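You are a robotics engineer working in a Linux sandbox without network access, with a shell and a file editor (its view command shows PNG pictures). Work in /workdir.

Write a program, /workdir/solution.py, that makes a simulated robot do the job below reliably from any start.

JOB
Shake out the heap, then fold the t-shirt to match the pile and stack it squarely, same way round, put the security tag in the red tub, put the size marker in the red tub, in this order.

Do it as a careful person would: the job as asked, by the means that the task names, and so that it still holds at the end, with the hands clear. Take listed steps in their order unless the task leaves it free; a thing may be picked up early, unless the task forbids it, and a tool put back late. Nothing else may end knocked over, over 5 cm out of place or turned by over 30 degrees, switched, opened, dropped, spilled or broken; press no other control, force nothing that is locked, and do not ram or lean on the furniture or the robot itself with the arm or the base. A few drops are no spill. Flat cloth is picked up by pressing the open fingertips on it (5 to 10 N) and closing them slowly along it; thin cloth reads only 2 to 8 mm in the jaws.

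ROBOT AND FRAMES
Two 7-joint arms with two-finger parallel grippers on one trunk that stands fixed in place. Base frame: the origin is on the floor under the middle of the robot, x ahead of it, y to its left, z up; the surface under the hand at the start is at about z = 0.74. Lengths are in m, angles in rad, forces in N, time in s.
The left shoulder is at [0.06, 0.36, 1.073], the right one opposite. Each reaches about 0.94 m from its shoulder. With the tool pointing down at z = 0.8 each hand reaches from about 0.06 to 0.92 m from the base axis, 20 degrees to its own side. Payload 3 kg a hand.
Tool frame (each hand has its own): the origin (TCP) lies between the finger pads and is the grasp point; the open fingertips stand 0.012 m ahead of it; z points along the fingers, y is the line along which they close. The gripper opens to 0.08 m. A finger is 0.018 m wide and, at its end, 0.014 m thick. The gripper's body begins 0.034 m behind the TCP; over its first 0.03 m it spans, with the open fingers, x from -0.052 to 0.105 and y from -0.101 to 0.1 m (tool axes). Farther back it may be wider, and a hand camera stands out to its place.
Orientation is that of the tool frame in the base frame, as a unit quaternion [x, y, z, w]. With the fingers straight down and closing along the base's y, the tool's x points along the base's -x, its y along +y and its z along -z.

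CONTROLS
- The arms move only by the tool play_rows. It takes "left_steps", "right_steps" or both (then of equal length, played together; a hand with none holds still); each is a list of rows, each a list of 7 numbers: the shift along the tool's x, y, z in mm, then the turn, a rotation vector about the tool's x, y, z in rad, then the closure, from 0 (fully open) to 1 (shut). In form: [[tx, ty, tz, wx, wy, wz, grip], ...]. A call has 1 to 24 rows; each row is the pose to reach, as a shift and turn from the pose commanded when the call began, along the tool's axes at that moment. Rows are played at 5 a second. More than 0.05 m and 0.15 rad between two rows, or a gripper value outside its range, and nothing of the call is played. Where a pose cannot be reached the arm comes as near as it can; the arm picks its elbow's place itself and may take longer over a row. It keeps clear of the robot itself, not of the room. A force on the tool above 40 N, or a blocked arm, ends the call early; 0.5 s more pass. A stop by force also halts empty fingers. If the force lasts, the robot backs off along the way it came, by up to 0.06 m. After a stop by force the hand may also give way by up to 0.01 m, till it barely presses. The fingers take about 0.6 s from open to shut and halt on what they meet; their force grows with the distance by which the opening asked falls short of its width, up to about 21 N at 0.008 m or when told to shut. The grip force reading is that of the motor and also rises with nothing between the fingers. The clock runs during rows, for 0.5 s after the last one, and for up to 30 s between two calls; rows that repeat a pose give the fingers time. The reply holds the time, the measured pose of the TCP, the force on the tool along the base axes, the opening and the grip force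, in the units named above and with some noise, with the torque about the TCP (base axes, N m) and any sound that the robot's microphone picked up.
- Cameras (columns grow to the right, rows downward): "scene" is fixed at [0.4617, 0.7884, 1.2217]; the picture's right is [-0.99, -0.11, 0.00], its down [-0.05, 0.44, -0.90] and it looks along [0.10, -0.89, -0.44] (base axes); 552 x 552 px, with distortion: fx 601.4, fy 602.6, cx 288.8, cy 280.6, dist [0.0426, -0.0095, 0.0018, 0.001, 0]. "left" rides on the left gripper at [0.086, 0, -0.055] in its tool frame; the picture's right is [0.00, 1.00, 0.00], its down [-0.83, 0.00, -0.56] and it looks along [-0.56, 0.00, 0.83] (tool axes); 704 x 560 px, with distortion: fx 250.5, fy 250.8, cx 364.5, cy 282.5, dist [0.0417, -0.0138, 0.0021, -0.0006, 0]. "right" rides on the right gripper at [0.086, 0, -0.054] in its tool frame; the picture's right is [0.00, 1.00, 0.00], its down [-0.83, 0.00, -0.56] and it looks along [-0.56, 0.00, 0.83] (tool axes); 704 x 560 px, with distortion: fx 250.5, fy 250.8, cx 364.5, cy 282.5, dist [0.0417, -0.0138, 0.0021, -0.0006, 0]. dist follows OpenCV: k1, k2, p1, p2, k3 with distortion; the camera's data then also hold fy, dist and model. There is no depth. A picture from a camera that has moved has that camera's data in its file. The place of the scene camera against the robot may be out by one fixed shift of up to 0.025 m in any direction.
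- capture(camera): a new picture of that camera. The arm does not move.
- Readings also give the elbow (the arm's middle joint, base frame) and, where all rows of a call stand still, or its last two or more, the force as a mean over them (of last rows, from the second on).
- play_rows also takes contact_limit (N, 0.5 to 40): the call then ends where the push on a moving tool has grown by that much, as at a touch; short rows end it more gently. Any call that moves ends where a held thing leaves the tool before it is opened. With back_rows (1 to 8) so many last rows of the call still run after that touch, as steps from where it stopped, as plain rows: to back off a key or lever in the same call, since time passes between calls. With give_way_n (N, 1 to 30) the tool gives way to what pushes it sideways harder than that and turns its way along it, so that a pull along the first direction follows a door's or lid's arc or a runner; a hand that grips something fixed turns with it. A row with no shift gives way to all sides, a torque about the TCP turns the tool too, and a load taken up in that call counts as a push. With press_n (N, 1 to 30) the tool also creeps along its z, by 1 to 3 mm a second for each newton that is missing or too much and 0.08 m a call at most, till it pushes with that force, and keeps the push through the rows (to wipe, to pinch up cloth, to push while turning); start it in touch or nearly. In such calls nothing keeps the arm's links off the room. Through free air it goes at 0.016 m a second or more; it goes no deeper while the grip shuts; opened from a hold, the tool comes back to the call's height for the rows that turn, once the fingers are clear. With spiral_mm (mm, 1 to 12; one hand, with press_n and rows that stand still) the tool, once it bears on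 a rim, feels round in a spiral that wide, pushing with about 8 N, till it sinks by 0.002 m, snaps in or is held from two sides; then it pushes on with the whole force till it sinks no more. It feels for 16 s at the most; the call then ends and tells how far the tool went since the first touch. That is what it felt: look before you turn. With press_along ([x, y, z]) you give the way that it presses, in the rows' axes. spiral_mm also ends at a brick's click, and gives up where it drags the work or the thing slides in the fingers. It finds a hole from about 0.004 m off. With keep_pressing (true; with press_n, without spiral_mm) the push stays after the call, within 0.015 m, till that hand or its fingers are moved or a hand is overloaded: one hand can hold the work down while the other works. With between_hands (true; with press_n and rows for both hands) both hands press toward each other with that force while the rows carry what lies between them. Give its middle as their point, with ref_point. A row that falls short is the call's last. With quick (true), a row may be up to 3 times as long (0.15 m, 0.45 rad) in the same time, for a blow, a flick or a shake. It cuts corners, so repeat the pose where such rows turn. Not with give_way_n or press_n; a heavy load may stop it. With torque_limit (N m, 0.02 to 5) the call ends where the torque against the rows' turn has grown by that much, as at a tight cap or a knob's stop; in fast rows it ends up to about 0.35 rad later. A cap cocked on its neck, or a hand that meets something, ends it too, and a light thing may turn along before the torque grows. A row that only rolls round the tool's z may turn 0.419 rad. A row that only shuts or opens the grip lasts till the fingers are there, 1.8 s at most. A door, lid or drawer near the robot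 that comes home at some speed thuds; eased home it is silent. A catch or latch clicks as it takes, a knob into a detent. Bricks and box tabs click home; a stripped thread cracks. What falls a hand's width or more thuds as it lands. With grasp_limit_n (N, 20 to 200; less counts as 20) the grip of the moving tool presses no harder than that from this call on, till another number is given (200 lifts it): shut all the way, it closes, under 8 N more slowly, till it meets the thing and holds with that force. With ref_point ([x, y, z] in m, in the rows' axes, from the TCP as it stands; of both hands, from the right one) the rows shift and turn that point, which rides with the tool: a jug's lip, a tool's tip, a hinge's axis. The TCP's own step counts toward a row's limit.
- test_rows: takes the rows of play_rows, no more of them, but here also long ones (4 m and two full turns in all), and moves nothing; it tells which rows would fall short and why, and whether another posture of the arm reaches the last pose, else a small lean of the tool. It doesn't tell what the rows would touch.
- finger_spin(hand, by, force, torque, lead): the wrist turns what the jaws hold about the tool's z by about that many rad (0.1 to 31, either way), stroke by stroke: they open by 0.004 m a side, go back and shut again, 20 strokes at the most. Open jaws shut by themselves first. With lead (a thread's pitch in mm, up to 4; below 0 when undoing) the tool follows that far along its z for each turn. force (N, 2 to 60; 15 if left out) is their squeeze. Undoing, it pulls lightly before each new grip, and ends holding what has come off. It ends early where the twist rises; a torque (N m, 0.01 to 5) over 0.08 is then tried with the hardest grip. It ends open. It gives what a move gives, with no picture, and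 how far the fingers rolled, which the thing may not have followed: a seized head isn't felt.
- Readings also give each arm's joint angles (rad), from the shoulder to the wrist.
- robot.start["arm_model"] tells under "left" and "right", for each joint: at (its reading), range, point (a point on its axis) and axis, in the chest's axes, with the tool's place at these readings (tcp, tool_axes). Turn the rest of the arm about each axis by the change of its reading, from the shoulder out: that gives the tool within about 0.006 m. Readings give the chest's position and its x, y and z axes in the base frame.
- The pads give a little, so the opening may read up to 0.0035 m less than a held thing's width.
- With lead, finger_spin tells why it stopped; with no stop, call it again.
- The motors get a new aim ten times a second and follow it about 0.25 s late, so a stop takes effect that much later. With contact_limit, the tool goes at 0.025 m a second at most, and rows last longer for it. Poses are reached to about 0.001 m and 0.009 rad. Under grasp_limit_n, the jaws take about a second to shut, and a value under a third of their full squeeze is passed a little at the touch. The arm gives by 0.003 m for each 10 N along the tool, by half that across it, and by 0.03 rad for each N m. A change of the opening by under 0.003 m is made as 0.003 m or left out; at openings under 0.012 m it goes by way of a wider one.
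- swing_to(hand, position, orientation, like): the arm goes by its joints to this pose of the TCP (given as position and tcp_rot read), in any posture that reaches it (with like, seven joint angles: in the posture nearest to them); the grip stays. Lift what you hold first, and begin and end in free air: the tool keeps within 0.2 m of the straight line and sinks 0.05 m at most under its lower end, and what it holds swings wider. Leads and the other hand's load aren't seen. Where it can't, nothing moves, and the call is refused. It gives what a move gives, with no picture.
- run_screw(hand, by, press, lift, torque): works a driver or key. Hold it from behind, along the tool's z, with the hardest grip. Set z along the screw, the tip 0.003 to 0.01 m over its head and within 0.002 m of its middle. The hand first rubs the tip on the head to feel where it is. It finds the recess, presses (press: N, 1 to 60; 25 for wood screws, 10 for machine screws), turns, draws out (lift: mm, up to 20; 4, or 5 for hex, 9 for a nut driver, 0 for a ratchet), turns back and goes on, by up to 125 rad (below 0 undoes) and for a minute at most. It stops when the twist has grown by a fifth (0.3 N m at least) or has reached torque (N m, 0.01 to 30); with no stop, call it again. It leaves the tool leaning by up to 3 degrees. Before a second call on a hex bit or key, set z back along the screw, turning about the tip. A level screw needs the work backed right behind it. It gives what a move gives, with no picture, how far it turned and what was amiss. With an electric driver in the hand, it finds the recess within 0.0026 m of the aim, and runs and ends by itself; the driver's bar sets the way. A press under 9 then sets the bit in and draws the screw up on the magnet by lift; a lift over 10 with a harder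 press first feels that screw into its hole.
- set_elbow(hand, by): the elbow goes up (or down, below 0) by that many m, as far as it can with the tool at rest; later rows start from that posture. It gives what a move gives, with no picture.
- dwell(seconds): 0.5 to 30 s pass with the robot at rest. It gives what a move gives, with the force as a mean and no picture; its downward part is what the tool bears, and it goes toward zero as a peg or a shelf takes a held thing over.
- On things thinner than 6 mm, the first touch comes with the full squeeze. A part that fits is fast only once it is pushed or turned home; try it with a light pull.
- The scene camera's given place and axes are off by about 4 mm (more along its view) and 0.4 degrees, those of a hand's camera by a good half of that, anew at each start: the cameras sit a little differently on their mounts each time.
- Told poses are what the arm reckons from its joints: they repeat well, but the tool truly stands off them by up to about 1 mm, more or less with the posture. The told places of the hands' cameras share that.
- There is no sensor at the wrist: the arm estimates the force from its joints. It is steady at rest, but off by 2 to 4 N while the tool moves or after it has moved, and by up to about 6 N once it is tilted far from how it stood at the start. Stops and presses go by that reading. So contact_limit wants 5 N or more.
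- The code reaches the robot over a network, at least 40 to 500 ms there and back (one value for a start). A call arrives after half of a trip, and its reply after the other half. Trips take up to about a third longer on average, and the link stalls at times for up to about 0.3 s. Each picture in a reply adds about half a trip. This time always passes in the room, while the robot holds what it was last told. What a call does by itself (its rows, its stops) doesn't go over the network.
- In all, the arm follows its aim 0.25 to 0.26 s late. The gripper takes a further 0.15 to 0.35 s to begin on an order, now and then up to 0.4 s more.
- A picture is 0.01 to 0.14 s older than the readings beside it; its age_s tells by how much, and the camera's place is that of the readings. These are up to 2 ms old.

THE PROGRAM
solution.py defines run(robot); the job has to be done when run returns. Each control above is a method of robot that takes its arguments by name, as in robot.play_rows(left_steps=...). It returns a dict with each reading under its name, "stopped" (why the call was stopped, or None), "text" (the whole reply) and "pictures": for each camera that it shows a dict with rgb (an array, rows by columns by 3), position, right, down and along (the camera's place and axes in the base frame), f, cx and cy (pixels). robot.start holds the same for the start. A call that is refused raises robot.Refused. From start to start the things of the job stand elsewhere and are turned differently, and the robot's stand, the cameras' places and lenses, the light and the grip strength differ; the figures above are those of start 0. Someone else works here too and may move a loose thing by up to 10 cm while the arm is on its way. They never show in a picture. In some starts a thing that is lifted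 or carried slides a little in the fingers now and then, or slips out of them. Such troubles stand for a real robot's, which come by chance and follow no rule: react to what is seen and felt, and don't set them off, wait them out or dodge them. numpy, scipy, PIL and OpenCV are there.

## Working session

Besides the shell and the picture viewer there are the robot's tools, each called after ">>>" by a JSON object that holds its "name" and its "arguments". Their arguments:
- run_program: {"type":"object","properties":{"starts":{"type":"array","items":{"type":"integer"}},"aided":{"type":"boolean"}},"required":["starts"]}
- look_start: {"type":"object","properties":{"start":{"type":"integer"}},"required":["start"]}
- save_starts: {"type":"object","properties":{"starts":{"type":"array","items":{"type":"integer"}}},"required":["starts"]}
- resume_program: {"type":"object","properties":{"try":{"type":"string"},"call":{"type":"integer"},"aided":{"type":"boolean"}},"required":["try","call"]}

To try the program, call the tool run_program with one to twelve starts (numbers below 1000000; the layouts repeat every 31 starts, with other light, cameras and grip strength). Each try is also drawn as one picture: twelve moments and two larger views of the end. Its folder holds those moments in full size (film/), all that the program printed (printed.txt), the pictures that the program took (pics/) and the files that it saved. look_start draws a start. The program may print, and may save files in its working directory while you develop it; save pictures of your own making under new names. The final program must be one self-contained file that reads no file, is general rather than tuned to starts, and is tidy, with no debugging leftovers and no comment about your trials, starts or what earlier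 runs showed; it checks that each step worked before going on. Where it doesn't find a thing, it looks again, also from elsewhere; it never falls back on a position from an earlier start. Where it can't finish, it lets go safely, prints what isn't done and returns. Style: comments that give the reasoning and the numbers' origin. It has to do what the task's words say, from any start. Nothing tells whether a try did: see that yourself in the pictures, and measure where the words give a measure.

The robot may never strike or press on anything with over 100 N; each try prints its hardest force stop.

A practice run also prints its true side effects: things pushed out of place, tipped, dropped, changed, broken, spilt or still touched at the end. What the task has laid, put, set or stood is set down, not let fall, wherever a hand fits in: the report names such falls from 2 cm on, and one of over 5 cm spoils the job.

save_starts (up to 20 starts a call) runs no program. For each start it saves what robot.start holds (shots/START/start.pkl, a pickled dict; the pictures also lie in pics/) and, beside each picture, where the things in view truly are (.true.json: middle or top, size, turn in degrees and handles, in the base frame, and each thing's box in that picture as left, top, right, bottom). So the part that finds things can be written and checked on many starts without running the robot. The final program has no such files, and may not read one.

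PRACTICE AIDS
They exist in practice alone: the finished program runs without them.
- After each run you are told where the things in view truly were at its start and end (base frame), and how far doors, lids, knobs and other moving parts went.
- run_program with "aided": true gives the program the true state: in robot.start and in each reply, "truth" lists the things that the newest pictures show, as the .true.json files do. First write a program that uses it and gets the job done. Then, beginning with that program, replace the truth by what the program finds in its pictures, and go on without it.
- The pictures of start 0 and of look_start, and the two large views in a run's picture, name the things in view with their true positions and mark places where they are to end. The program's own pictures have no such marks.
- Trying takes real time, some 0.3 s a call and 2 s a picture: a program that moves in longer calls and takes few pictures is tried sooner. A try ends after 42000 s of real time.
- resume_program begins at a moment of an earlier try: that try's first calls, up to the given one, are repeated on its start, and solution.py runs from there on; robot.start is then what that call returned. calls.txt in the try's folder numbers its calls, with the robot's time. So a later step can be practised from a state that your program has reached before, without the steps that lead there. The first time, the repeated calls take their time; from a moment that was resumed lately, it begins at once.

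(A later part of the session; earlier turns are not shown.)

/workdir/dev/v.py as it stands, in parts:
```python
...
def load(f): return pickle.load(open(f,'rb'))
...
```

```bash
cd /workdir && cat src/d_small.py src/z_dev.py src/dry.py
```

```text
    # ---- steps 4 and 5: the small things ----

    def right_view(self, xy, height):
        yaw = 0.8
        position = at(xy + 0.06 * heading(yaw), TABLE_Z + height)
        here = self.arms.position("right")
        rise = [(at(here, 0.9),)] * int(here[2] < 0.89)
        self.arms.move(right=rise + [(position, reaching("right", position, tool(yaw)), None, 0.08), (None,)])
        return self.arms.look("right")

    def search(self, finder, name, near):
        for shift in ((0, 0), (-0.06, 0.05), (0.05, -0.1), (-0.06, -0.15), (0.06, 0.12)):
            picture = self.right_view(near + shift, 0.26)
            found = finder(picture, near + shift)
            if found:
                return min(found, key=lambda box: length(box.centre - near)), picture
        raise Mishap(f"the {name} was not found")

    def obstacles(self, picture, near):
        stack = Box(self.pile.corners(0.005))
        things = find_tag(picture, near) + find_marker(picture, near)
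        return ([(stack, PILE_TOP + 0.04)] + [(tub, TUB_RIM) for tub in find_tub(picture, near)]
                + [(thing, TABLE_Z + 0.025) for thing in things])

    def pick(self, finder, name, thing):
        arms = self.arms
        for _ in range(3):
            picture = self.right_view(thing.centre, 0.19)
            found = finder(picture, thing.centre)
            if not found:
                raise Mishap(f"the {name} is no longer there")
            thing, seen_before = min(found, key=lambda box: length(box.centre - thing.centre)), thing
            if length(thing.centre - seen_before.centre) < 0.025:
                break
        others = [(box, top) for box, top in self.obstacles(picture, thing.centre) if length(box.centre - thing.centre) > 0.015]
        grasp = at(thing.centre, TABLE_Z + 0.017)
        choices = []
        for quarter in range(4):
            yaw = bearing(thing.along) + quarter * np.pi / 2
            width = thing.long if quarter % 2 else thing.wide
            for lean in (0, 0.2, 0.35, -0.3):
                if right_can_turn(grasp, yaw):
                    gap = min(width + 0.022, FULL_GAP)
                    room = clearance(hand_outline(grasp, tool(yaw, lean), gap), others)
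                    choices.append((min(room, 0.005) - 0.15 * width - 0.01 * abs(lean), room, yaw, lean, gap))
        _, room, yaw, lean, gap = max(choices)
        log("pick", name, thing.centre.round(3), T_thing(name), "room", round(room, 3), "yaw", round(yaw, 2), lean, round(gap, 3))  #dev
        rot = tool(yaw, lean)
        self.picked_at = grasp, rot, opening(gap)
        arms.move(right=[(grasp + 0.12 * UP, rot, opening(gap), 0.08), (grasp + 0.04 * UP,)])
        arms.move(right=[(grasp, None, None, 0.015), (None, None, SHUT)])
        log("gap", arms.gap("right"))  #dev
        if arms.gap("right") < 0.006:
            raise Mishap(f"the {name} was missed")
        return lean

    def set_in_tub(self, name, tub, lean):
        arms = self.arms
        for _ in range(3):
            seen_before = tub
            tub, picture = self.search(find_tub, "red tub", tub.centre)
            if length(tub.centre - seen_before.centre) < 0.03:
                break
        held = arms.gap("right")
        if held < 0.006:
            raise Mishap(f"the {name} slipped from the fingers")
        others = [(box, top) for box, top in self.obstacles(picture, tub.centre) if top != TUB_RIM]
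        gap = held + 0.012
        choices = []
        for along in (-0.028, -0.014, 0, 0.014, 0.028):
            for across in (-0.018, 0, 0.018):
                spot = at(tub.centre + along * tub.along + across * tub.across, TABLE_Z + 0.025 + 0.02 * abs(lean))
                for yaw in bearing(tub.along) + np.pi / 2 * np.arange(4):
                    if right_can_turn(spot, yaw):
                        reach = 0.028 if name == TAG and held < 0.035 else 0.014
                        load = spot + np.array([[x, 0, 0.017] for x in (-reach, 0, reach)]) @ tool(yaw).T
                        points = np.vstack([hand_outline(spot, tool(yaw), gap), load])
                        walls = -tub.outside(points[points[:, 2] < TUB_RIM, :2]).max() - 0.003
                        room = min(clearance(points, others), 0.01) + 2 * min(walls, 0.01)
                        choices.append((room + 0.02 * abs(along) - 0.01 * (spot[0] - tub.centre[0]), room, *spot, yaw))
        _, room, *spot, yaw = max(choices)
        log("place", np.round(spot, 3), "tub", tub.centre.round(3), round(tub.long, 3), round(tub.wide, 3), T_thing("red tub"), "room", round(room, 3), round(yaw, 2))  #dev
        arms.move(right=[(spot + 0.12 * UP, tool(yaw), None, 0.06), (spot + 0.05 * UP,), (spot, None, None, 0.015), (None,)])
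        arms.move(right=[(None, None, opening(gap))])
        arms.move(right=[(spot + 0.06 * UP, None, None, 0.025), (spot + 0.14 * UP,)])

    def put_back(self):
        arms = self.arms
        if arms.grip["right"] == SHUT:
            grasp, rot, grip = self.picked_at
            if arms.gap("right") > 0.006:
                arms.move(right=[(at(arms.position("right"), 0.9),), (grasp + 0.14 * UP, rot), (grasp + 0.04 * UP,),
                                 (grasp + 0.002 * UP, None, None, 0.015)])
            arms.move(right=[(None, None, grip)])
        arms.move(right=[(at(arms.position("right"), 0.93),)])

    def put_in_tub(self, finder, name):
        near = self.pile.centre + [-0.02, -0.22]
        trouble = Mishap(f"the {name} does not stay in the tub")
        for tries_left in range(5, -1, -1):
            try:
                thing, _ = self.search(finder, name, near)
                tub, _ = self.search(find_tub, "red tub", near)
                if tub.outside(thing.centre) < -0.005:
                    return
                if tries_left:
                    self.set_in_tub(name, tub, self.pick(finder, name, thing))
                    near = tub.centre
            except Mishap as mishap:
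                log("MISHAP", mishap)  #dev
                trouble = mishap
                self.put_back()
        raise trouble


def run(robot):
    job = Job(robot)
    steps = {"shake out, fold and stack the t-shirt": job.fold_and_stack,
             f"put the {TAG} in the red tub": lambda: job.put_in_tub(find_tag, TAG),
             f"put the {MARKER} in the red tub": lambda: job.put_in_tub(find_marker, MARKER)}
    try:
        for name in list(steps):
            steps[name]()
            del steps[name]
            if not SMALL: return  #dev
    except Mishap as mishap:
        print(f"Stopped because {mishap}. Not done: {'; '.join(steps)}.")
    try:
        job.let_go()
    except Mishap as mishap:
        print(f"The hands could not be withdrawn: {mishap}.")


# ---- development hooks (not part of the final program) ----
import pickle as _pk, time as _tm, builtins as _bi
PILES={0: [0.577, 0.088], 1: [0.571, 0.076], 2: [0.576, 0.022], 3: [0.576, 0.174], 4: [0.567, 0.143], 5: [0.583, 0.071], 6: [0.582, 0.057], 7: [0.571, 0.037], 8: [0.588, 0.135], 9: [0.578, 0.186], 10: [0.557, 0.06], 11: [0.579, 0.122], 12: [0.569, 0.121], 13: [0.583, -0.065], 14: [0.582, -0.05], 15: [0.57, 0.149], 16: [0.571, 0.157], 17: [0.594, 0.162], 18: [0.586, 0.181], 19: [0.582, 0.079], 20: [0.587, 0.129], 21: [0.571, 0.152], 22: [0.58, 0.161], 23: [0.617, 0.004], 24: [0.562, 0.152], 25: [0.578, 0.12], 26: [0.58, 0.041], 27: [0.575, 0.213], 28: [0.577, 0.066], 29: [0.577, 0.168], 30: [0.563, 0.09]}
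_T0=_tm.time(); _NOW={'t':0.0,'n':0,'truth':None,'shirt':None,'pile':None}
def log(*a):
    with open('log.txt','a') as f: _bi.print(f"[{_NOW['t']:6.1f}s c{_NOW['n']} r{_tm.time()-_T0:.0f}]",*a,file=f)
def _thing(name):
    t=[t for t in (_NOW['truth'] or []) if t['name']==name and 'centre' in t]
    return max(t,key=lambda t:t['centre'][2]) if t else None
def T_pile():
    t=_thing('folded blue t-shirt'); return t and (t['centre'][:2],round(np.radians(t['yaw']+90),3))
def T_thing(n): t=_thing(n); return t and (t["centre"],t.get("yaw"))
def T_shirt(): return _NOW['shirt'] and _NOW['shirt']['centre']
def _C(): t=_NOW['shirt']; return np.array(t['own_corners']+[t['neck']])[:,:2]
def T_what(p):
    if not _NOW['shirt']: return '?'
    D=length(_C()-p); o=np.argsort(D)
    return '/'.join(f"{['h0','h1','s2','s3','n'][k]}:{int(D[k]*100)}" for k in o[:3] if k==o[0] or D[k]<0.08)
def T_face():
    if not _NOW['shirt']: return '?'
    C=_C(); v=C[4]-C[:2].mean(0); return ('h0-left' if left_of(v)@(C[0]-C[1])>0 else 'h0-right')+f" neck {C[4]}"
def VARIANT(job): v=VARS.get(_NOW.get('start'),3); return v if isinstance(v,int) else 3
def T_now(): return _NOW["t"]
def T_force(what):
    if VARS.get(_NOW.get('start'))==what:
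        del VARS[_NOW['start']]; raise Mishap('forced '+what)
def T_cap():
    if _NOW['t']>CAP: raise RuntimeError('cap')
def T_snap(arms,txt):
    arms.look('scene'); t=_thing('blue t-shirt'); log(txt,t and {k:t[k] for k in (('own_corners','neck','corners','top_z') if txt=='end' else ('own_corners',))})
def _which(start):
    t=[t for t in start.get('truth') or [] if t['name']=='folded blue t-shirt']
    if not t: return None
    c=max(t,key=lambda t:t['centre'][2])['centre'][:2]
    return min(PILES,key=lambda k:length(np.array(PILES[k])-c))
class _Spy:
    def __init__(s,robot): s._r=robot; s.start=robot.start; s.Refused=robot.Refused; s._k=0; _NOW['start']=_which(robot.start); _NOW['truth']=robot.start.get('truth'); _NOW['shirt']=_thing('blue t-shirt')
    def __getattr__(s,name):
        fn=getattr(s._r,name)
        def call(**kw):
            if _NOW['t']>HARD: raise RuntimeError('hard cap')
            r=fn(**kw); _NOW['t']=r.get('time',_NOW['t']); _NOW['n']+=1
            if name=='capture':
                s._k+=1; cam=kw['camera']; _NOW['truth']=r.get('truth'); t=_thing('blue t-shirt'); _NOW['shirt']=t or _NOW['shirt']
                _pk.dump(dict(r['pictures'][cam],truth=r.get('truth'),state={k:v for k,v in r.items() if k not in('pictures','truth','text')}),open(f'p{s._k:02d}_{cam}.pkl','wb'))
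                log('picture',s._k,cam,*([f"open {t['lies_open']} top {t['top_z']}"] if t else []))
            elif name in('play_rows','swing_to'):
                o={k:v for k,v in kw.items() if not k.endswith('_steps') and k not in('press_along','orientation','like','position')}
                with open('moves.txt','a') as f:
                    _bi.print(_NOW['n'],r['time'],o,*[f"| {h[0]} n{len(kw.get(h+'_steps',''))} {r[h+'_position']} gap {r[h+'_finger_gap']} F {r[h+'_contact_force']} q {r[h+'_joint angles']}" for h in('left','right') if h+'_steps' in kw or kw.get('hand')==h],file=f)
                    extra=[l for l in r['text'].split('\n') if not l.startswith(('left_','right_','time','chest')) and 'allow a turn' not in l]
                    if extra: _bi.print('     ',extra,file=f)
                if r['stopped']: log('STOP',r['stopped'][:110])
            return r
        return call
_run=run
def run(robot):
    import traceback
    open('t0.txt','w').write(_tm.ctime())
    try: _run(_Spy(robot))
    except Exception: log(traceback.format_exc()); _bi.print('EXC',traceback.format_exc()[-250:])
DRY=True; ATTEMPTS=1
def run(robot):
    job=Job(robot); a=job.arms
    def step(name,f,*x):
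        try: r=f(*x); log('ok',name,r); return True
        except Mishap as m: log('FAIL',name,m)
    job.park_right(); job.locate_pile()
    job.set_edge(find_edge(job.picture_from(np.array([0.56, 0.3, 1.05])), NOMINAL_EDGE + 0.02, 0.06)); log('edge',job.edge)
    y=np.random.uniform(0.44,0.475); log('y',round(y,3))
    log('edge2',find_edge(job.picture_from(np.array([job.edge + 0.14, y, 1.03])),job.edge,0.015))
    end=np.array([job.edge-0.045,y])
    if step('take',job.take_packet,end) and step('lay',job.lay_on_pile,end,np.random.choice([-0.07,0.07]),0.19):
        pass
```

```bash
cd /workdir && grep -n "PACKET_HALF =\|PACKET_LENGTH =\|BODY_HALF =" dev/src_046/*.py; grep -n -A6 "def splayed" dev/src_046/a_base.py; ls dev; cat dev/ends.py; cat dev/sizes.py; python3 dev/sizes.py 044 046
```

```text
dev/src_046/b_vision.py:74:BODY_HALF = 0.165
dev/src_046/b_vision.py:75:PACKET_HALF = 0.093
dev/src_046/b_vision.py:76:PACKET_LENGTH = 0.22
83:def splayed(hand, yaw, pitch):
84-    side = SIDE[hand]
85-    return turn([0, 0, yaw]) @ turn([0, -pitch, 0]) @ turn([-0.35 * side, 0, 0]) @ tool(-side * np.pi / 2)
86-
87-
88-def left_tool(yaw, *places):
89-    outward = np.sign(heading(yaw) @ (places[0][:2] - SHOULDER["left"][:2]))
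a.png
afterlay.py
b.png
b_vision_028.py
b_vision_041.py
base0.py
brief.py
c_job_024.py
c_job_028.py
c_job_032.py
c_job_034.py
c_job_036.py
c_job_039.py
c_job_040.py
c_job_041.py
c_job_042.py
c_job_044.py
c_job_046.py
c_job_hub.py
collar.py
core.py
dry.py
e1.py
e2.py
e3.py
e4.py
e5.py
e6.py
e7.py
ends.py
f1.py
fin.py
first.py
g1.py
half.py
hooks.py
key.py
kin.py
land.py
lay.py
lays.py
lays2.py
left0.png
left1.png
lib7.py
mid.py
mk.sh
neckpos.py
o.png
o1.png
o2.png
out.png
out2.png
pilemove.py
q1.py
q2.py
q3.py
r1.py
r2.py
r3.py
right0.png
right1.png
scene0.png
scene1.png
seq.py
sheet.py
show.py
sizes.py
skew.py
src_046
t_edge.py
t_edge2.py
t_face.py
t_fit.py
t_hem.py
t_ik.py
t_ik2.py
t_small0.py
t_small1.py
t_strip.py
t_vis.py
t_wide.py
tops.py
tp.py
unf.py
v.py
wides.py
zoom.py
import sys,glob,re; sys.path.insert(0,'/workdir/dev'); sys.path.insert(0,'/workdir')
from seq import *
# ends.py run spec [cols] [starts]: one tile per start
run=sys.argv[1]; ims=[]; cols=int(sys.argv[3]) if len(sys.argv)>3 else 5
for d in sorted(glob.glob(f'/workdir/runs/{run}_start*'),key=lambda d:int(d.split('start')[1])):
    st=d.split('start')[1]
    if len(sys.argv)>4 and st not in sys.argv[4].split(','): continue
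    for k in sys.argv[2].split(','):
        raw,word,off=re.match(r'(@?)([a-zA-Z_]+)([-+]\d+)?',k).groups(); n=hit=0
        for l in open(d+'/log.txt'):
            w=l.split('] ',1)[-1]
            if re.match(r'picture \d',w): n=int(w.split()[1])
            elif w.startswith(word.replace('_',' ')): hit=n
        f=glob.glob(f'{d}/p{hit+int(off or 0):02d}_*.pkl') if hit else []
        if f: ims.append(cv2.resize(load(f[0])['rgb'][60:520,130:590],(330,330),interpolation=cv2.INTER_AREA) if raw else tile(f[0],pile_truth(st)))
while len(ims)%cols: ims.append(ims[0]*0)
save('o.png',np.vstack([np.hstack(ims[k:k+cols]) for k in range(0,len(ims),cols)]))
import sys,glob,re; sys.path.insert(0,'/workdir/dev'); sys.path.insert(0,'/workdir')
from seq import *
def sz(t):
    K=np.array(t['corners'])[:,:2]; e=S.length(K-np.roll(K,1,0)); return np.sort(np.round([(e[0]+e[2])*500,(e[1]+e[3])*500]))[::-1]
for run in sys.argv[1].split(','):
  for d in sorted(glob.glob(f'/workdir/runs/{run}_start*'),key=lambda d:int(d.split('start')[1])):
    st=d.split('start')[1]; P=pile_truth(st); a=S.heading(P[2]); b=S.left_of(a); out=''; first=True
    def T(n): return [t for t in load(glob.glob(f'{d}/p{n:02d}_*.pkl')[0])['truth'] if t['name']=='blue t-shirt'][0]
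    for l in open(d+'/log.txt'):
        w=l.split('] ',1)[-1].split()
        if not w: continue
        if w[0]=='picture' and w[1].isdigit(): n=int(w[1])
        elif w[0]=='fit': size=w[-3]; first=True
        elif w[0]=='packet' and w[1]!='gaps' and first:
            t=T(n); first=False; C=np.array(t['own_corners']); K=np.array(t['corners']); far=np.sort(K[:,0])[2:].mean()
            out=f"{run}:{st} half {size} seen {w[5]},{w[6]} table {sz(t)} neck-fold {1000*(far-t['neck'][0]):.0f} hem-fold {1000*(far-C[0,0]):.0f},{1000*(far-C[1,0]):.0f}"
        elif w[0]=='end':
            t=T(n); loc=lambda q:np.array([(np.array(q[:2])-P[:2])@a,(np.array(q[:2])-P[:2])@b])*1000
            C=np.array([loc(q) for q in t['corners']]); x=np.sort(C[:,0]); y=np.sort(C[:,1]); H=np.array([loc(q) for q in t['own_corners']])
            print(out,f"| end {sz(t)} x {x[:2].mean():.0f}..{x[2:].mean():.0f} y {y[:2].mean():.0f}..{y[2:].mean():.0f} neck {loc(t['neck']).round()} hem {H[0,0]:.0f},{H[1,0]:.0f} top {t['top_z']*1000-782:.0f}")
044:125 half 0.231 seen 0.222,0.175 table [218. 152.] neck-fold 217 hem-fold 175,194 | end [200. 171.] x -119..81 y -91..80 neck [88. 11.] hem 63,71 top 40
044:128 half 0.23 seen 0.219,0.173 table [207. 157.] neck-fold 216 hem-fold 200,196 | end [196. 157.] x -113..83 y -76..81 neck [61.  8.] hem 83,75 top 51
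044:129 half 0.231 seen 0.217,0.176 table [208. 164.] neck-fold 220 hem-fold 192,199 | end [197. 180.] x -133..63 y -88..92 neck [ 70. -12.] hem 60,51 top 37
044:130 half 0.228 seen 0.214,0.158 table [216. 138.] neck-fold 211 hem-fold 144,196 | end [202. 156.] x -120..82 y -86..70 neck [61.  1.] hem 60,69 top 53
044:133 half 0.228 seen 0.212,0.157 table [211. 142.] neck-fold 217 hem-fold 190,161 | end [209. 161.] x -121..87 y -80..81 neck [90. -0.] hem 66,40 top 36
044:135 half 0.235 seen 0.223,0.172 table [212. 162.] neck-fold 217 hem-fold 172,188 | end [182. 170.] x -114..55 y -77..105 neck [63. -2.] hem 68,28 top 48
044:136 half 0.227 seen 0.207,0.177 table [197. 164.] neck-fold 210 hem-fold 146,183 | end [184. 181.] x -123..61 y -97..84 neck [75. -7.] hem 52,41 top 40
044:138 half 0.229 seen 0.214,0.176 table [200. 165.] neck-fold 209 hem-fold 199,200 | end [191. 164.] x -133..58 y -78..85 neck [62.  2.] hem 66,54 top 48
044:142 half 0.238 seen 0.227,0.191 table [204. 164.] neck-fold 219 hem-fold 186,195 | end [199. 182.] x -118..81 y -90..92 neck [97. -2.] hem 76,73 top 40
044:143 half 0.219 seen 0.205,0.17 table [193. 155.] neck-fold 207 hem-fold 179,193 | end [181. 153.] x -127..54 y -80..72 neck [31. -5.] hem 76,40 top 53
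```

```bash
cd /workdir && python3 dev/ends.py 046 stack-1 5; ls runs | tail -15
```

```text
045_start54
045_start75
045_start9
046_start147
046_start149
046_start150
046_start151
046_start152
046_start154
046_start156
046_start157
046_start158
046_start159
046_start168
046_start174
```

View /workdir/dev/o.png

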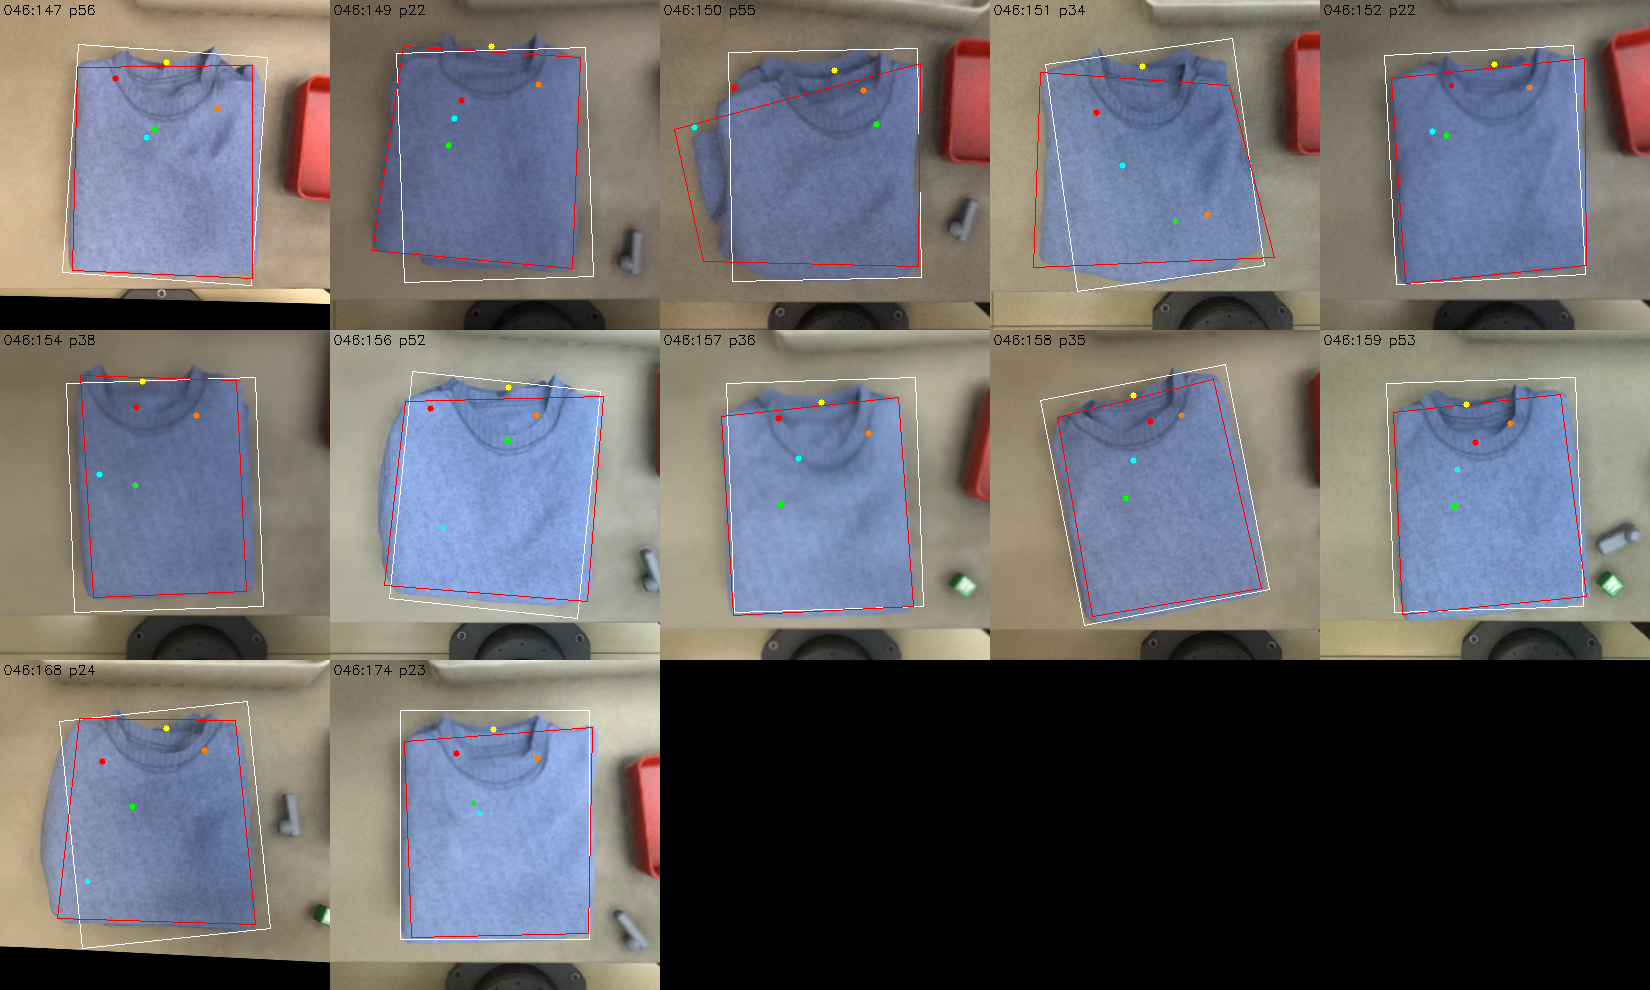

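```bash
cd /workdir && python3 dev/sizes.py 041,046; python3 - <<'E'
import json,glob
f=sorted(glob.glob('shots/*/pics/*left.true.json'))[0]
for t in json.load(open(f)):
    print(t)
E
```

```text
041:67 half 0.235 seen 0.215,0.173 table [216. 157.] neck-fold 218 hem-fold 197,194 | end [197. 161.] x -117..79 y -78..83 neck [94. 31.] hem 84,64 top 40
041:68 half 0.232 seen 0.225,0.177 table [214. 153.] neck-fold 212 hem-fold 186,201 | end [193. 174.] x -107..86 y -79..94 neck [98. 11.] hem 87,74 top 40
041:71 half 0.224 seen 0.216,0.176 table [205. 165.] neck-fold 213 hem-fold 197,194 | end [176. 175.] x -102..74 y -90..86 neck [84. -6.] hem 78,61 top 52
041:74 half 0.219 seen 0.21,0.173 table [203. 158.] neck-fold 208 hem-fold 194,194 | end [179. 161.] x -90..88 y -81..79 neck [92. 16.] hem 84,59 top 48
041:80 half 0.224 seen 0.209,0.189 table [200. 173.] neck-fold 213 hem-fold 185,197 | end [188. 174.] x -101..74 y -86..102 neck [87.  5.] hem 75,69 top 48
041:85 half 0.216 seen 0.205,0.184 table [195. 174.] neck-fold 205 hem-fold 166,184 | end [217. 155.] x -87..62 y -89..127 neck [ 57. -13.] hem 63,86 top 51
041:89 half 0.22 seen 0.204,0.167 table [210. 140.] neck-fold 208 hem-fold 202,147 | end [171. 160.] x -87..82 y -75..85 neck [89.  9.] hem 76,31 top 46
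041:90 half 0.234 seen 0.226,0.176 table [220. 148.] neck-fold 215 hem-fold 178,200 | end [196. 173.] x -105..90 y -79..94 neck [92. 21.] hem 69,83 top 47
041:92 half 0.228 seen 0.213,0.176 table [200. 163.] neck-fold 211 hem-fold 187,196 | end [185. 175.] x -97..86 y -83..92 neck [99. -7.] hem 96,72 top 45
046:147 half 0.24 seen 0.222,0.181 table [214. 160.] neck-fold 223 hem-fold 166,180 | end [207. 171.] x -120..87 y -81..90 neck [75. 15.] hem 43,54 top 43
046:147 half 0.235 seen 0.217,0.185 table [208. 176.] neck-fold 219 hem-fold 172,178 | end [208. 178.] x -110..98 y -88..89 neck [102.   5.] hem 82,60 top 35
046:149 half 0.242 seen 0.228,0.179 table [216. 159.] neck-fold 222 hem-fold 174,197 | end [209. 189.] x -94..113 y -82..106 neck [118.  -1.] hem 65,78 top 30
046:150 half 0.23 seen 0.218,0.169 table [207. 153.] neck-fold 213 hem-fold 183,181 | end [203. 161.] x -113..87 y -82..77 neck [90.  3.] hem 61,60 top 33
046:150 half 0.23 seen 0.222,0.192 table [199. 181.] neck-fold 213 hem-fold 178,190 | end [235. 169.] x -99..68 y -95..136 neck [ 94. -12.] hem 79,73 top 33
046:150 half 0.23 seen 0.222,0.192 table [199. 181.] neck-fold 213 hem-fold 178,190 | end [213. 153.] x -20..133 y 501..714 neck [ 87. 704.] hem 18,110 top 21
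046:151 half 0.226 seen 0.21,0.195 table [203. 187.] neck-fold 220 hem-fold 158,158 | end [215. 186.] x -97..87 y -96..117 neck [99. -2.] hem 60,-57 top 35
046:152 half 0.235 seen 0.223,0.191 table [209. 175.] neck-fold 218 hem-fold 183,196 | end [206. 188.] x -110..96 y -101..87 neck [ 99. -15.] hem 81,75 top 33
046:154 half 0.234 seen 0.216,0.172 table [207. 155.] neck-fold 208 hem-fold 187,180 | end [217. 155.] x -100..117 y -77..77 neck [114.  18.] hem 88,78 top 35
046:156 half 0.233 seen 0.223,0.199 table [205. 187.] neck-fold 219 hem-fold 182,195 | end [208. 199.] x -118..80 y -106..102 neck [ 97. -15.] hem 77,70 top 30
046:156 half 0.235 seen 0.225,0.195 table [203. 181.] neck-fold 215 hem-fold 184,182 | end [201. 195.] x -99..96 y -101..99 neck [108.  -3.] hem 79,83 top 31
046:157 half 0.235 seen 0.22,0.178 table [211. 166.] neck-fold 216 hem-fold 188,187 | end [204. 179.] x -116..88 y -81..98 neck [92. -0.] hem 78,59 top 35
046:158 half 0.242 seen 0.228,0.18 table [213. 161.] neck-fold 224 hem-fold 191,181 | end [208. 166.] x -110..98 y -83..82 neck [101.   2.] hem 72,72 top 33
046:159 half 0.234 seen 0.218,0.176 table [209. 159.] neck-fold 218 hem-fold 184,182 | end [203. 176.] x -111..91 y -89..87 neck [91. 15.] hem 52,70 top 35
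046:168 half 0.235 seen 0.218,0.185 table [206. 167.] neck-fold 215 hem-fold 147,188 | end [203. 177.] x -96..105 y -81..95 neck [ 95. -12.] hem 69,69 top 31
046:174 half 0.232 seen 0.214,0.186 table [205. 159.] neck-fold 214 hem-fold 176,171 | end [201. 183.] x -111..90 y -96..86 neck [95.  1.] hem 71,66 top 40
time_s
things
```

```bash
cd /workdir && diff dev/c_job_044.py dev/c_job_046.py; python3 - <<'E'
import json,glob
f=sorted(glob.glob('shots/*/pics/*scene.true.json'))[0]
for t in json.load(open(f))['things']:
    print(t)
E
```

```text
258a259
>         self.arms.look("scene")  #dev
388c389
<         far = neck - (arc[-1][0] + 0.056) * heading(direction) + HEM_HOLD / 2 * left_of(heading(direction))
---
>         far = neck - (arc[-1][0] + 0.065) * heading(direction) + HEM_HOLD / 2 * left_of(heading(direction))
402c403
<             if fit.misfit > 0.08 or not 0.2 < size < 0.256:
---
>             if fit.misfit > 0.08 or not 0.2 < size < 0.26:
440c441
<             slack = np.interp(depth + half, (0.183, 0.197), (0.025, 0))
---
>             slack = np.interp(depth + half, (0.183, 0.197), (0.013, 0))
477,478c478,479
<     def carry_packet(self, grip, *stops):
<         self.arms.move(**{hand: [(*self.packet_pose(hand, *stop[:4]), grip, stop[4]) for stop in stops] for hand in SIDE})
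---
>     def carry_packet(self, grip, *stops, apart=PACKET_HOLD):
>         self.arms.move(**{hand: [(*self.packet_pose(hand, *stop[:4], apart), grip, stop[4]) for stop in stops] for hand in SIDE})
518c519
<             return pile.centre + along * pile.along - 0.005 * pile.across, PILE_TOP + above, bearing(pile.along) - skew, pitch, pace
---
>             return pile.centre + along * pile.along - 0.004 * pile.across, PILE_TOP + above, bearing(pile.along) - skew, pitch, pace
522,523c523,524
<         first = 1.8 if VARIANT(self) & 1 else 1.57
<         arc = [landing + (drop - 0.013) * heading(angle) for angle in np.linspace(first, 0.18, 9)]
---
>         arc = [landing + (drop - 0.013) * heading(angle) for angle in np.linspace(1.8, 0.18, 9)]
>         along, above = arc[-1] + [0.016, 0]
526c527,528
<         self.carry_packet(SHUT, *[over_pile(*point, 0.016) for point in arc])
---
>         self.check_hold("left", "right")
>         self.carry_packet(SHUT, *[over_pile(*point, 0.016) for point in arc], over_pile(along, above, 0.008))
528,535c530,533
<         along, above = arc[-1]
<         if VARIANT(self) & 2:
<             self.carry_packet(opening(0.046), over_pile(along + 0.004, above + 0.004))
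<             self.carry_packet(opening(0.046), over_pile(along + 0.02, 0.052, 0.012), over_pile(along + 0.085, 0.052, 0.012, 0.15), over_pile(along + 0.085, 0.13, 0.04, 0.15))
<         else:
<             self.carry_packet(opening(0.036), over_pile(along, above))
<             self.carry_packet(opening(0.036), over_pile(along + 0.075, 0.035, 0.012, 0.15), over_pile(along + 0.075, 0.13, 0.04, 0.15))
<         arms.move(right=[(arms.position("right") + [-0.08, -0.12, 0.06],)])
---
>         self.carry_packet(opening(0.036), over_pile(along, above))
>         self.carry_packet(opening(0.036), over_pile(along + 0.072, 0.035, 0.012, 0.15), over_pile(along + 0.072, 0.1, 0.04, 0.15),
>                           apart=PACKET_HOLD + 0.018)
>         arms.move(right=[(arms.position("right") + [-0.08, -0.12, 0.08],)])
536a535,538
>         T_snap(arms, "wiped")  #dev
>         strokes = [over_pile(0.03, 0.09, 0.04, 0.15), over_pile(0.045, 0.044, 0.02, 0.15), over_pile(0.12, 0.032, 0.012, 0.15),
>                    over_pile(0.12, 0.13, 0.04, 0.15)]
>         arms.move(left=[(*self.packet_pose("left", *stop[:4], apart=0.01), opening(0.014), stop[4]) for stop in strokes])
{'name': 'blue t-shirt', 'centre': [0.651, 0.368, 0.77], 'corners': [[0.555, 0.385, 0.743], [0.665, 0.279, 0.749], [0.759, 0.366, 0.751], [0.611, 0.481, 0.748]], 'top_z': 0.838, 'own_corners': [[0.722, 0.376, 0.742], [0.666, 0.369, 0.741], [0.615, 0.469, 0.741], [0.711, 0.292, 0.741]], 'lies_open': 0.2, 'neck': [0.564, 0.394, 0.744], 'box': [39, 408, 248, 574]}
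{'name': 'security tag', 'centre': [0.487, -0.124, 0.749], 'size': [0.05, 0.018, 0.022], 'yaw': 162.0, 'tilt': 90, 'foot_top_z': [0.74, 0.758], 'box': [324, 276, 353, 292]}
{'name': 'red tub', 'top': [0.598, -0.119, 0.743], 'size': [0.1, 0.12], 'yaw': -91.0}
{'name': 'size marker', 'centre': [0.468, -0.172, 0.75], 'size': [0.02, 0.02, 0.02], 'yaw': -82.0, 'tilt': 0, 'foot_top_z': [0.74, 0.76], 'box': [342, 266, 356, 280]}
{'name': 'lint sheet pack', 'centre': [0.615, -0.499, 0.807], 'size': [0.044, 0.026, 0.134], 'yaw': -86.0, 'tilt': 0, 'foot_top_z': [0.74, 0.874], 'box': [280, 151, 292, 215]}
{'name': 'rim block pack', 'centre': [0.545, -0.499, 0.802], 'size': [0.046, 0.026, 0.124], 'yaw': -85.0, 'tilt': 0, 'foot_top_z': [0.74, 0.864], 'box': [311, 156, 325, 216]}
{'name': 'display hook', 'centre': [0.735, -0.44, 0.807], 'size': [0.03, 0.117, 0.046], 'yaw': -90.0, 'tilt': 1, 'foot_top_z': [0.783, 0.831], 'box': [199, 176, 255, 201]}
{'name': 'lint sheet pack', 'centre': [0.545, -0.582, 0.807], 'size': [0.044, 0.026, 0.134], 'yaw': -85.0, 'tilt': 0, 'foot_top_z': [0.74, 0.874], 'box': [315, 143, 327, 204]}
{'name': 'display hook', 'centre': [0.735, -0.5, 0.807], 'size': [0.03, 0.117, 0.046], 'yaw': -90.0, 'tilt': 1, 'foot_top_z': [0.783, 0.831], 'box': [206, 168, 260, 192]}
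{'name': 'rim block pack', 'centre': [0.615, -0.582, 0.802], 'size': [0.046, 0.026, 0.124], 'yaw': -94.0, 'tilt': 0, 'foot_top_z': [0.74, 0.864], 'box': [283, 146, 297, 204]}
{'name': 'display hook', 'centre': [0.735, -0.56, 0.807], 'size': [0.03, 0.117, 0.046], 'yaw': -90.0, 'tilt': 1, 'foot_top_z': [0.783, 0.831], 'box': [212, 162, 263, 183]}
{'name': 'red tub', 'centre': [0.598, -0.119, 0.762], 'size': [0.11, 0.13, 0.045], 'yaw': -91.0, 'tilt': 0, 'foot_top_z': [0.74, 0.785], 'box': [228, 250, 312, 302]}
{'name': 'folded blue t-shirt', 'centre': [0.577, 0.088, 0.771], 'size': [0.189, 0.229, 0.021], 'yaw': -82.0, 'tilt': 0, 'foot_top_z': [0.761, 0.782], 'box': [182, 301, 352, 379]}
{'name': 'folded blue t-shirt', 'centre': [0.589, 0.098, 0.75], 'size': [0.189, 0.229, 0.021], 'yaw': -84.0, 'tilt': 0, 'foot_top_z': [0.738, 0.762], 'box': [176, 333, 346, 393]}
```

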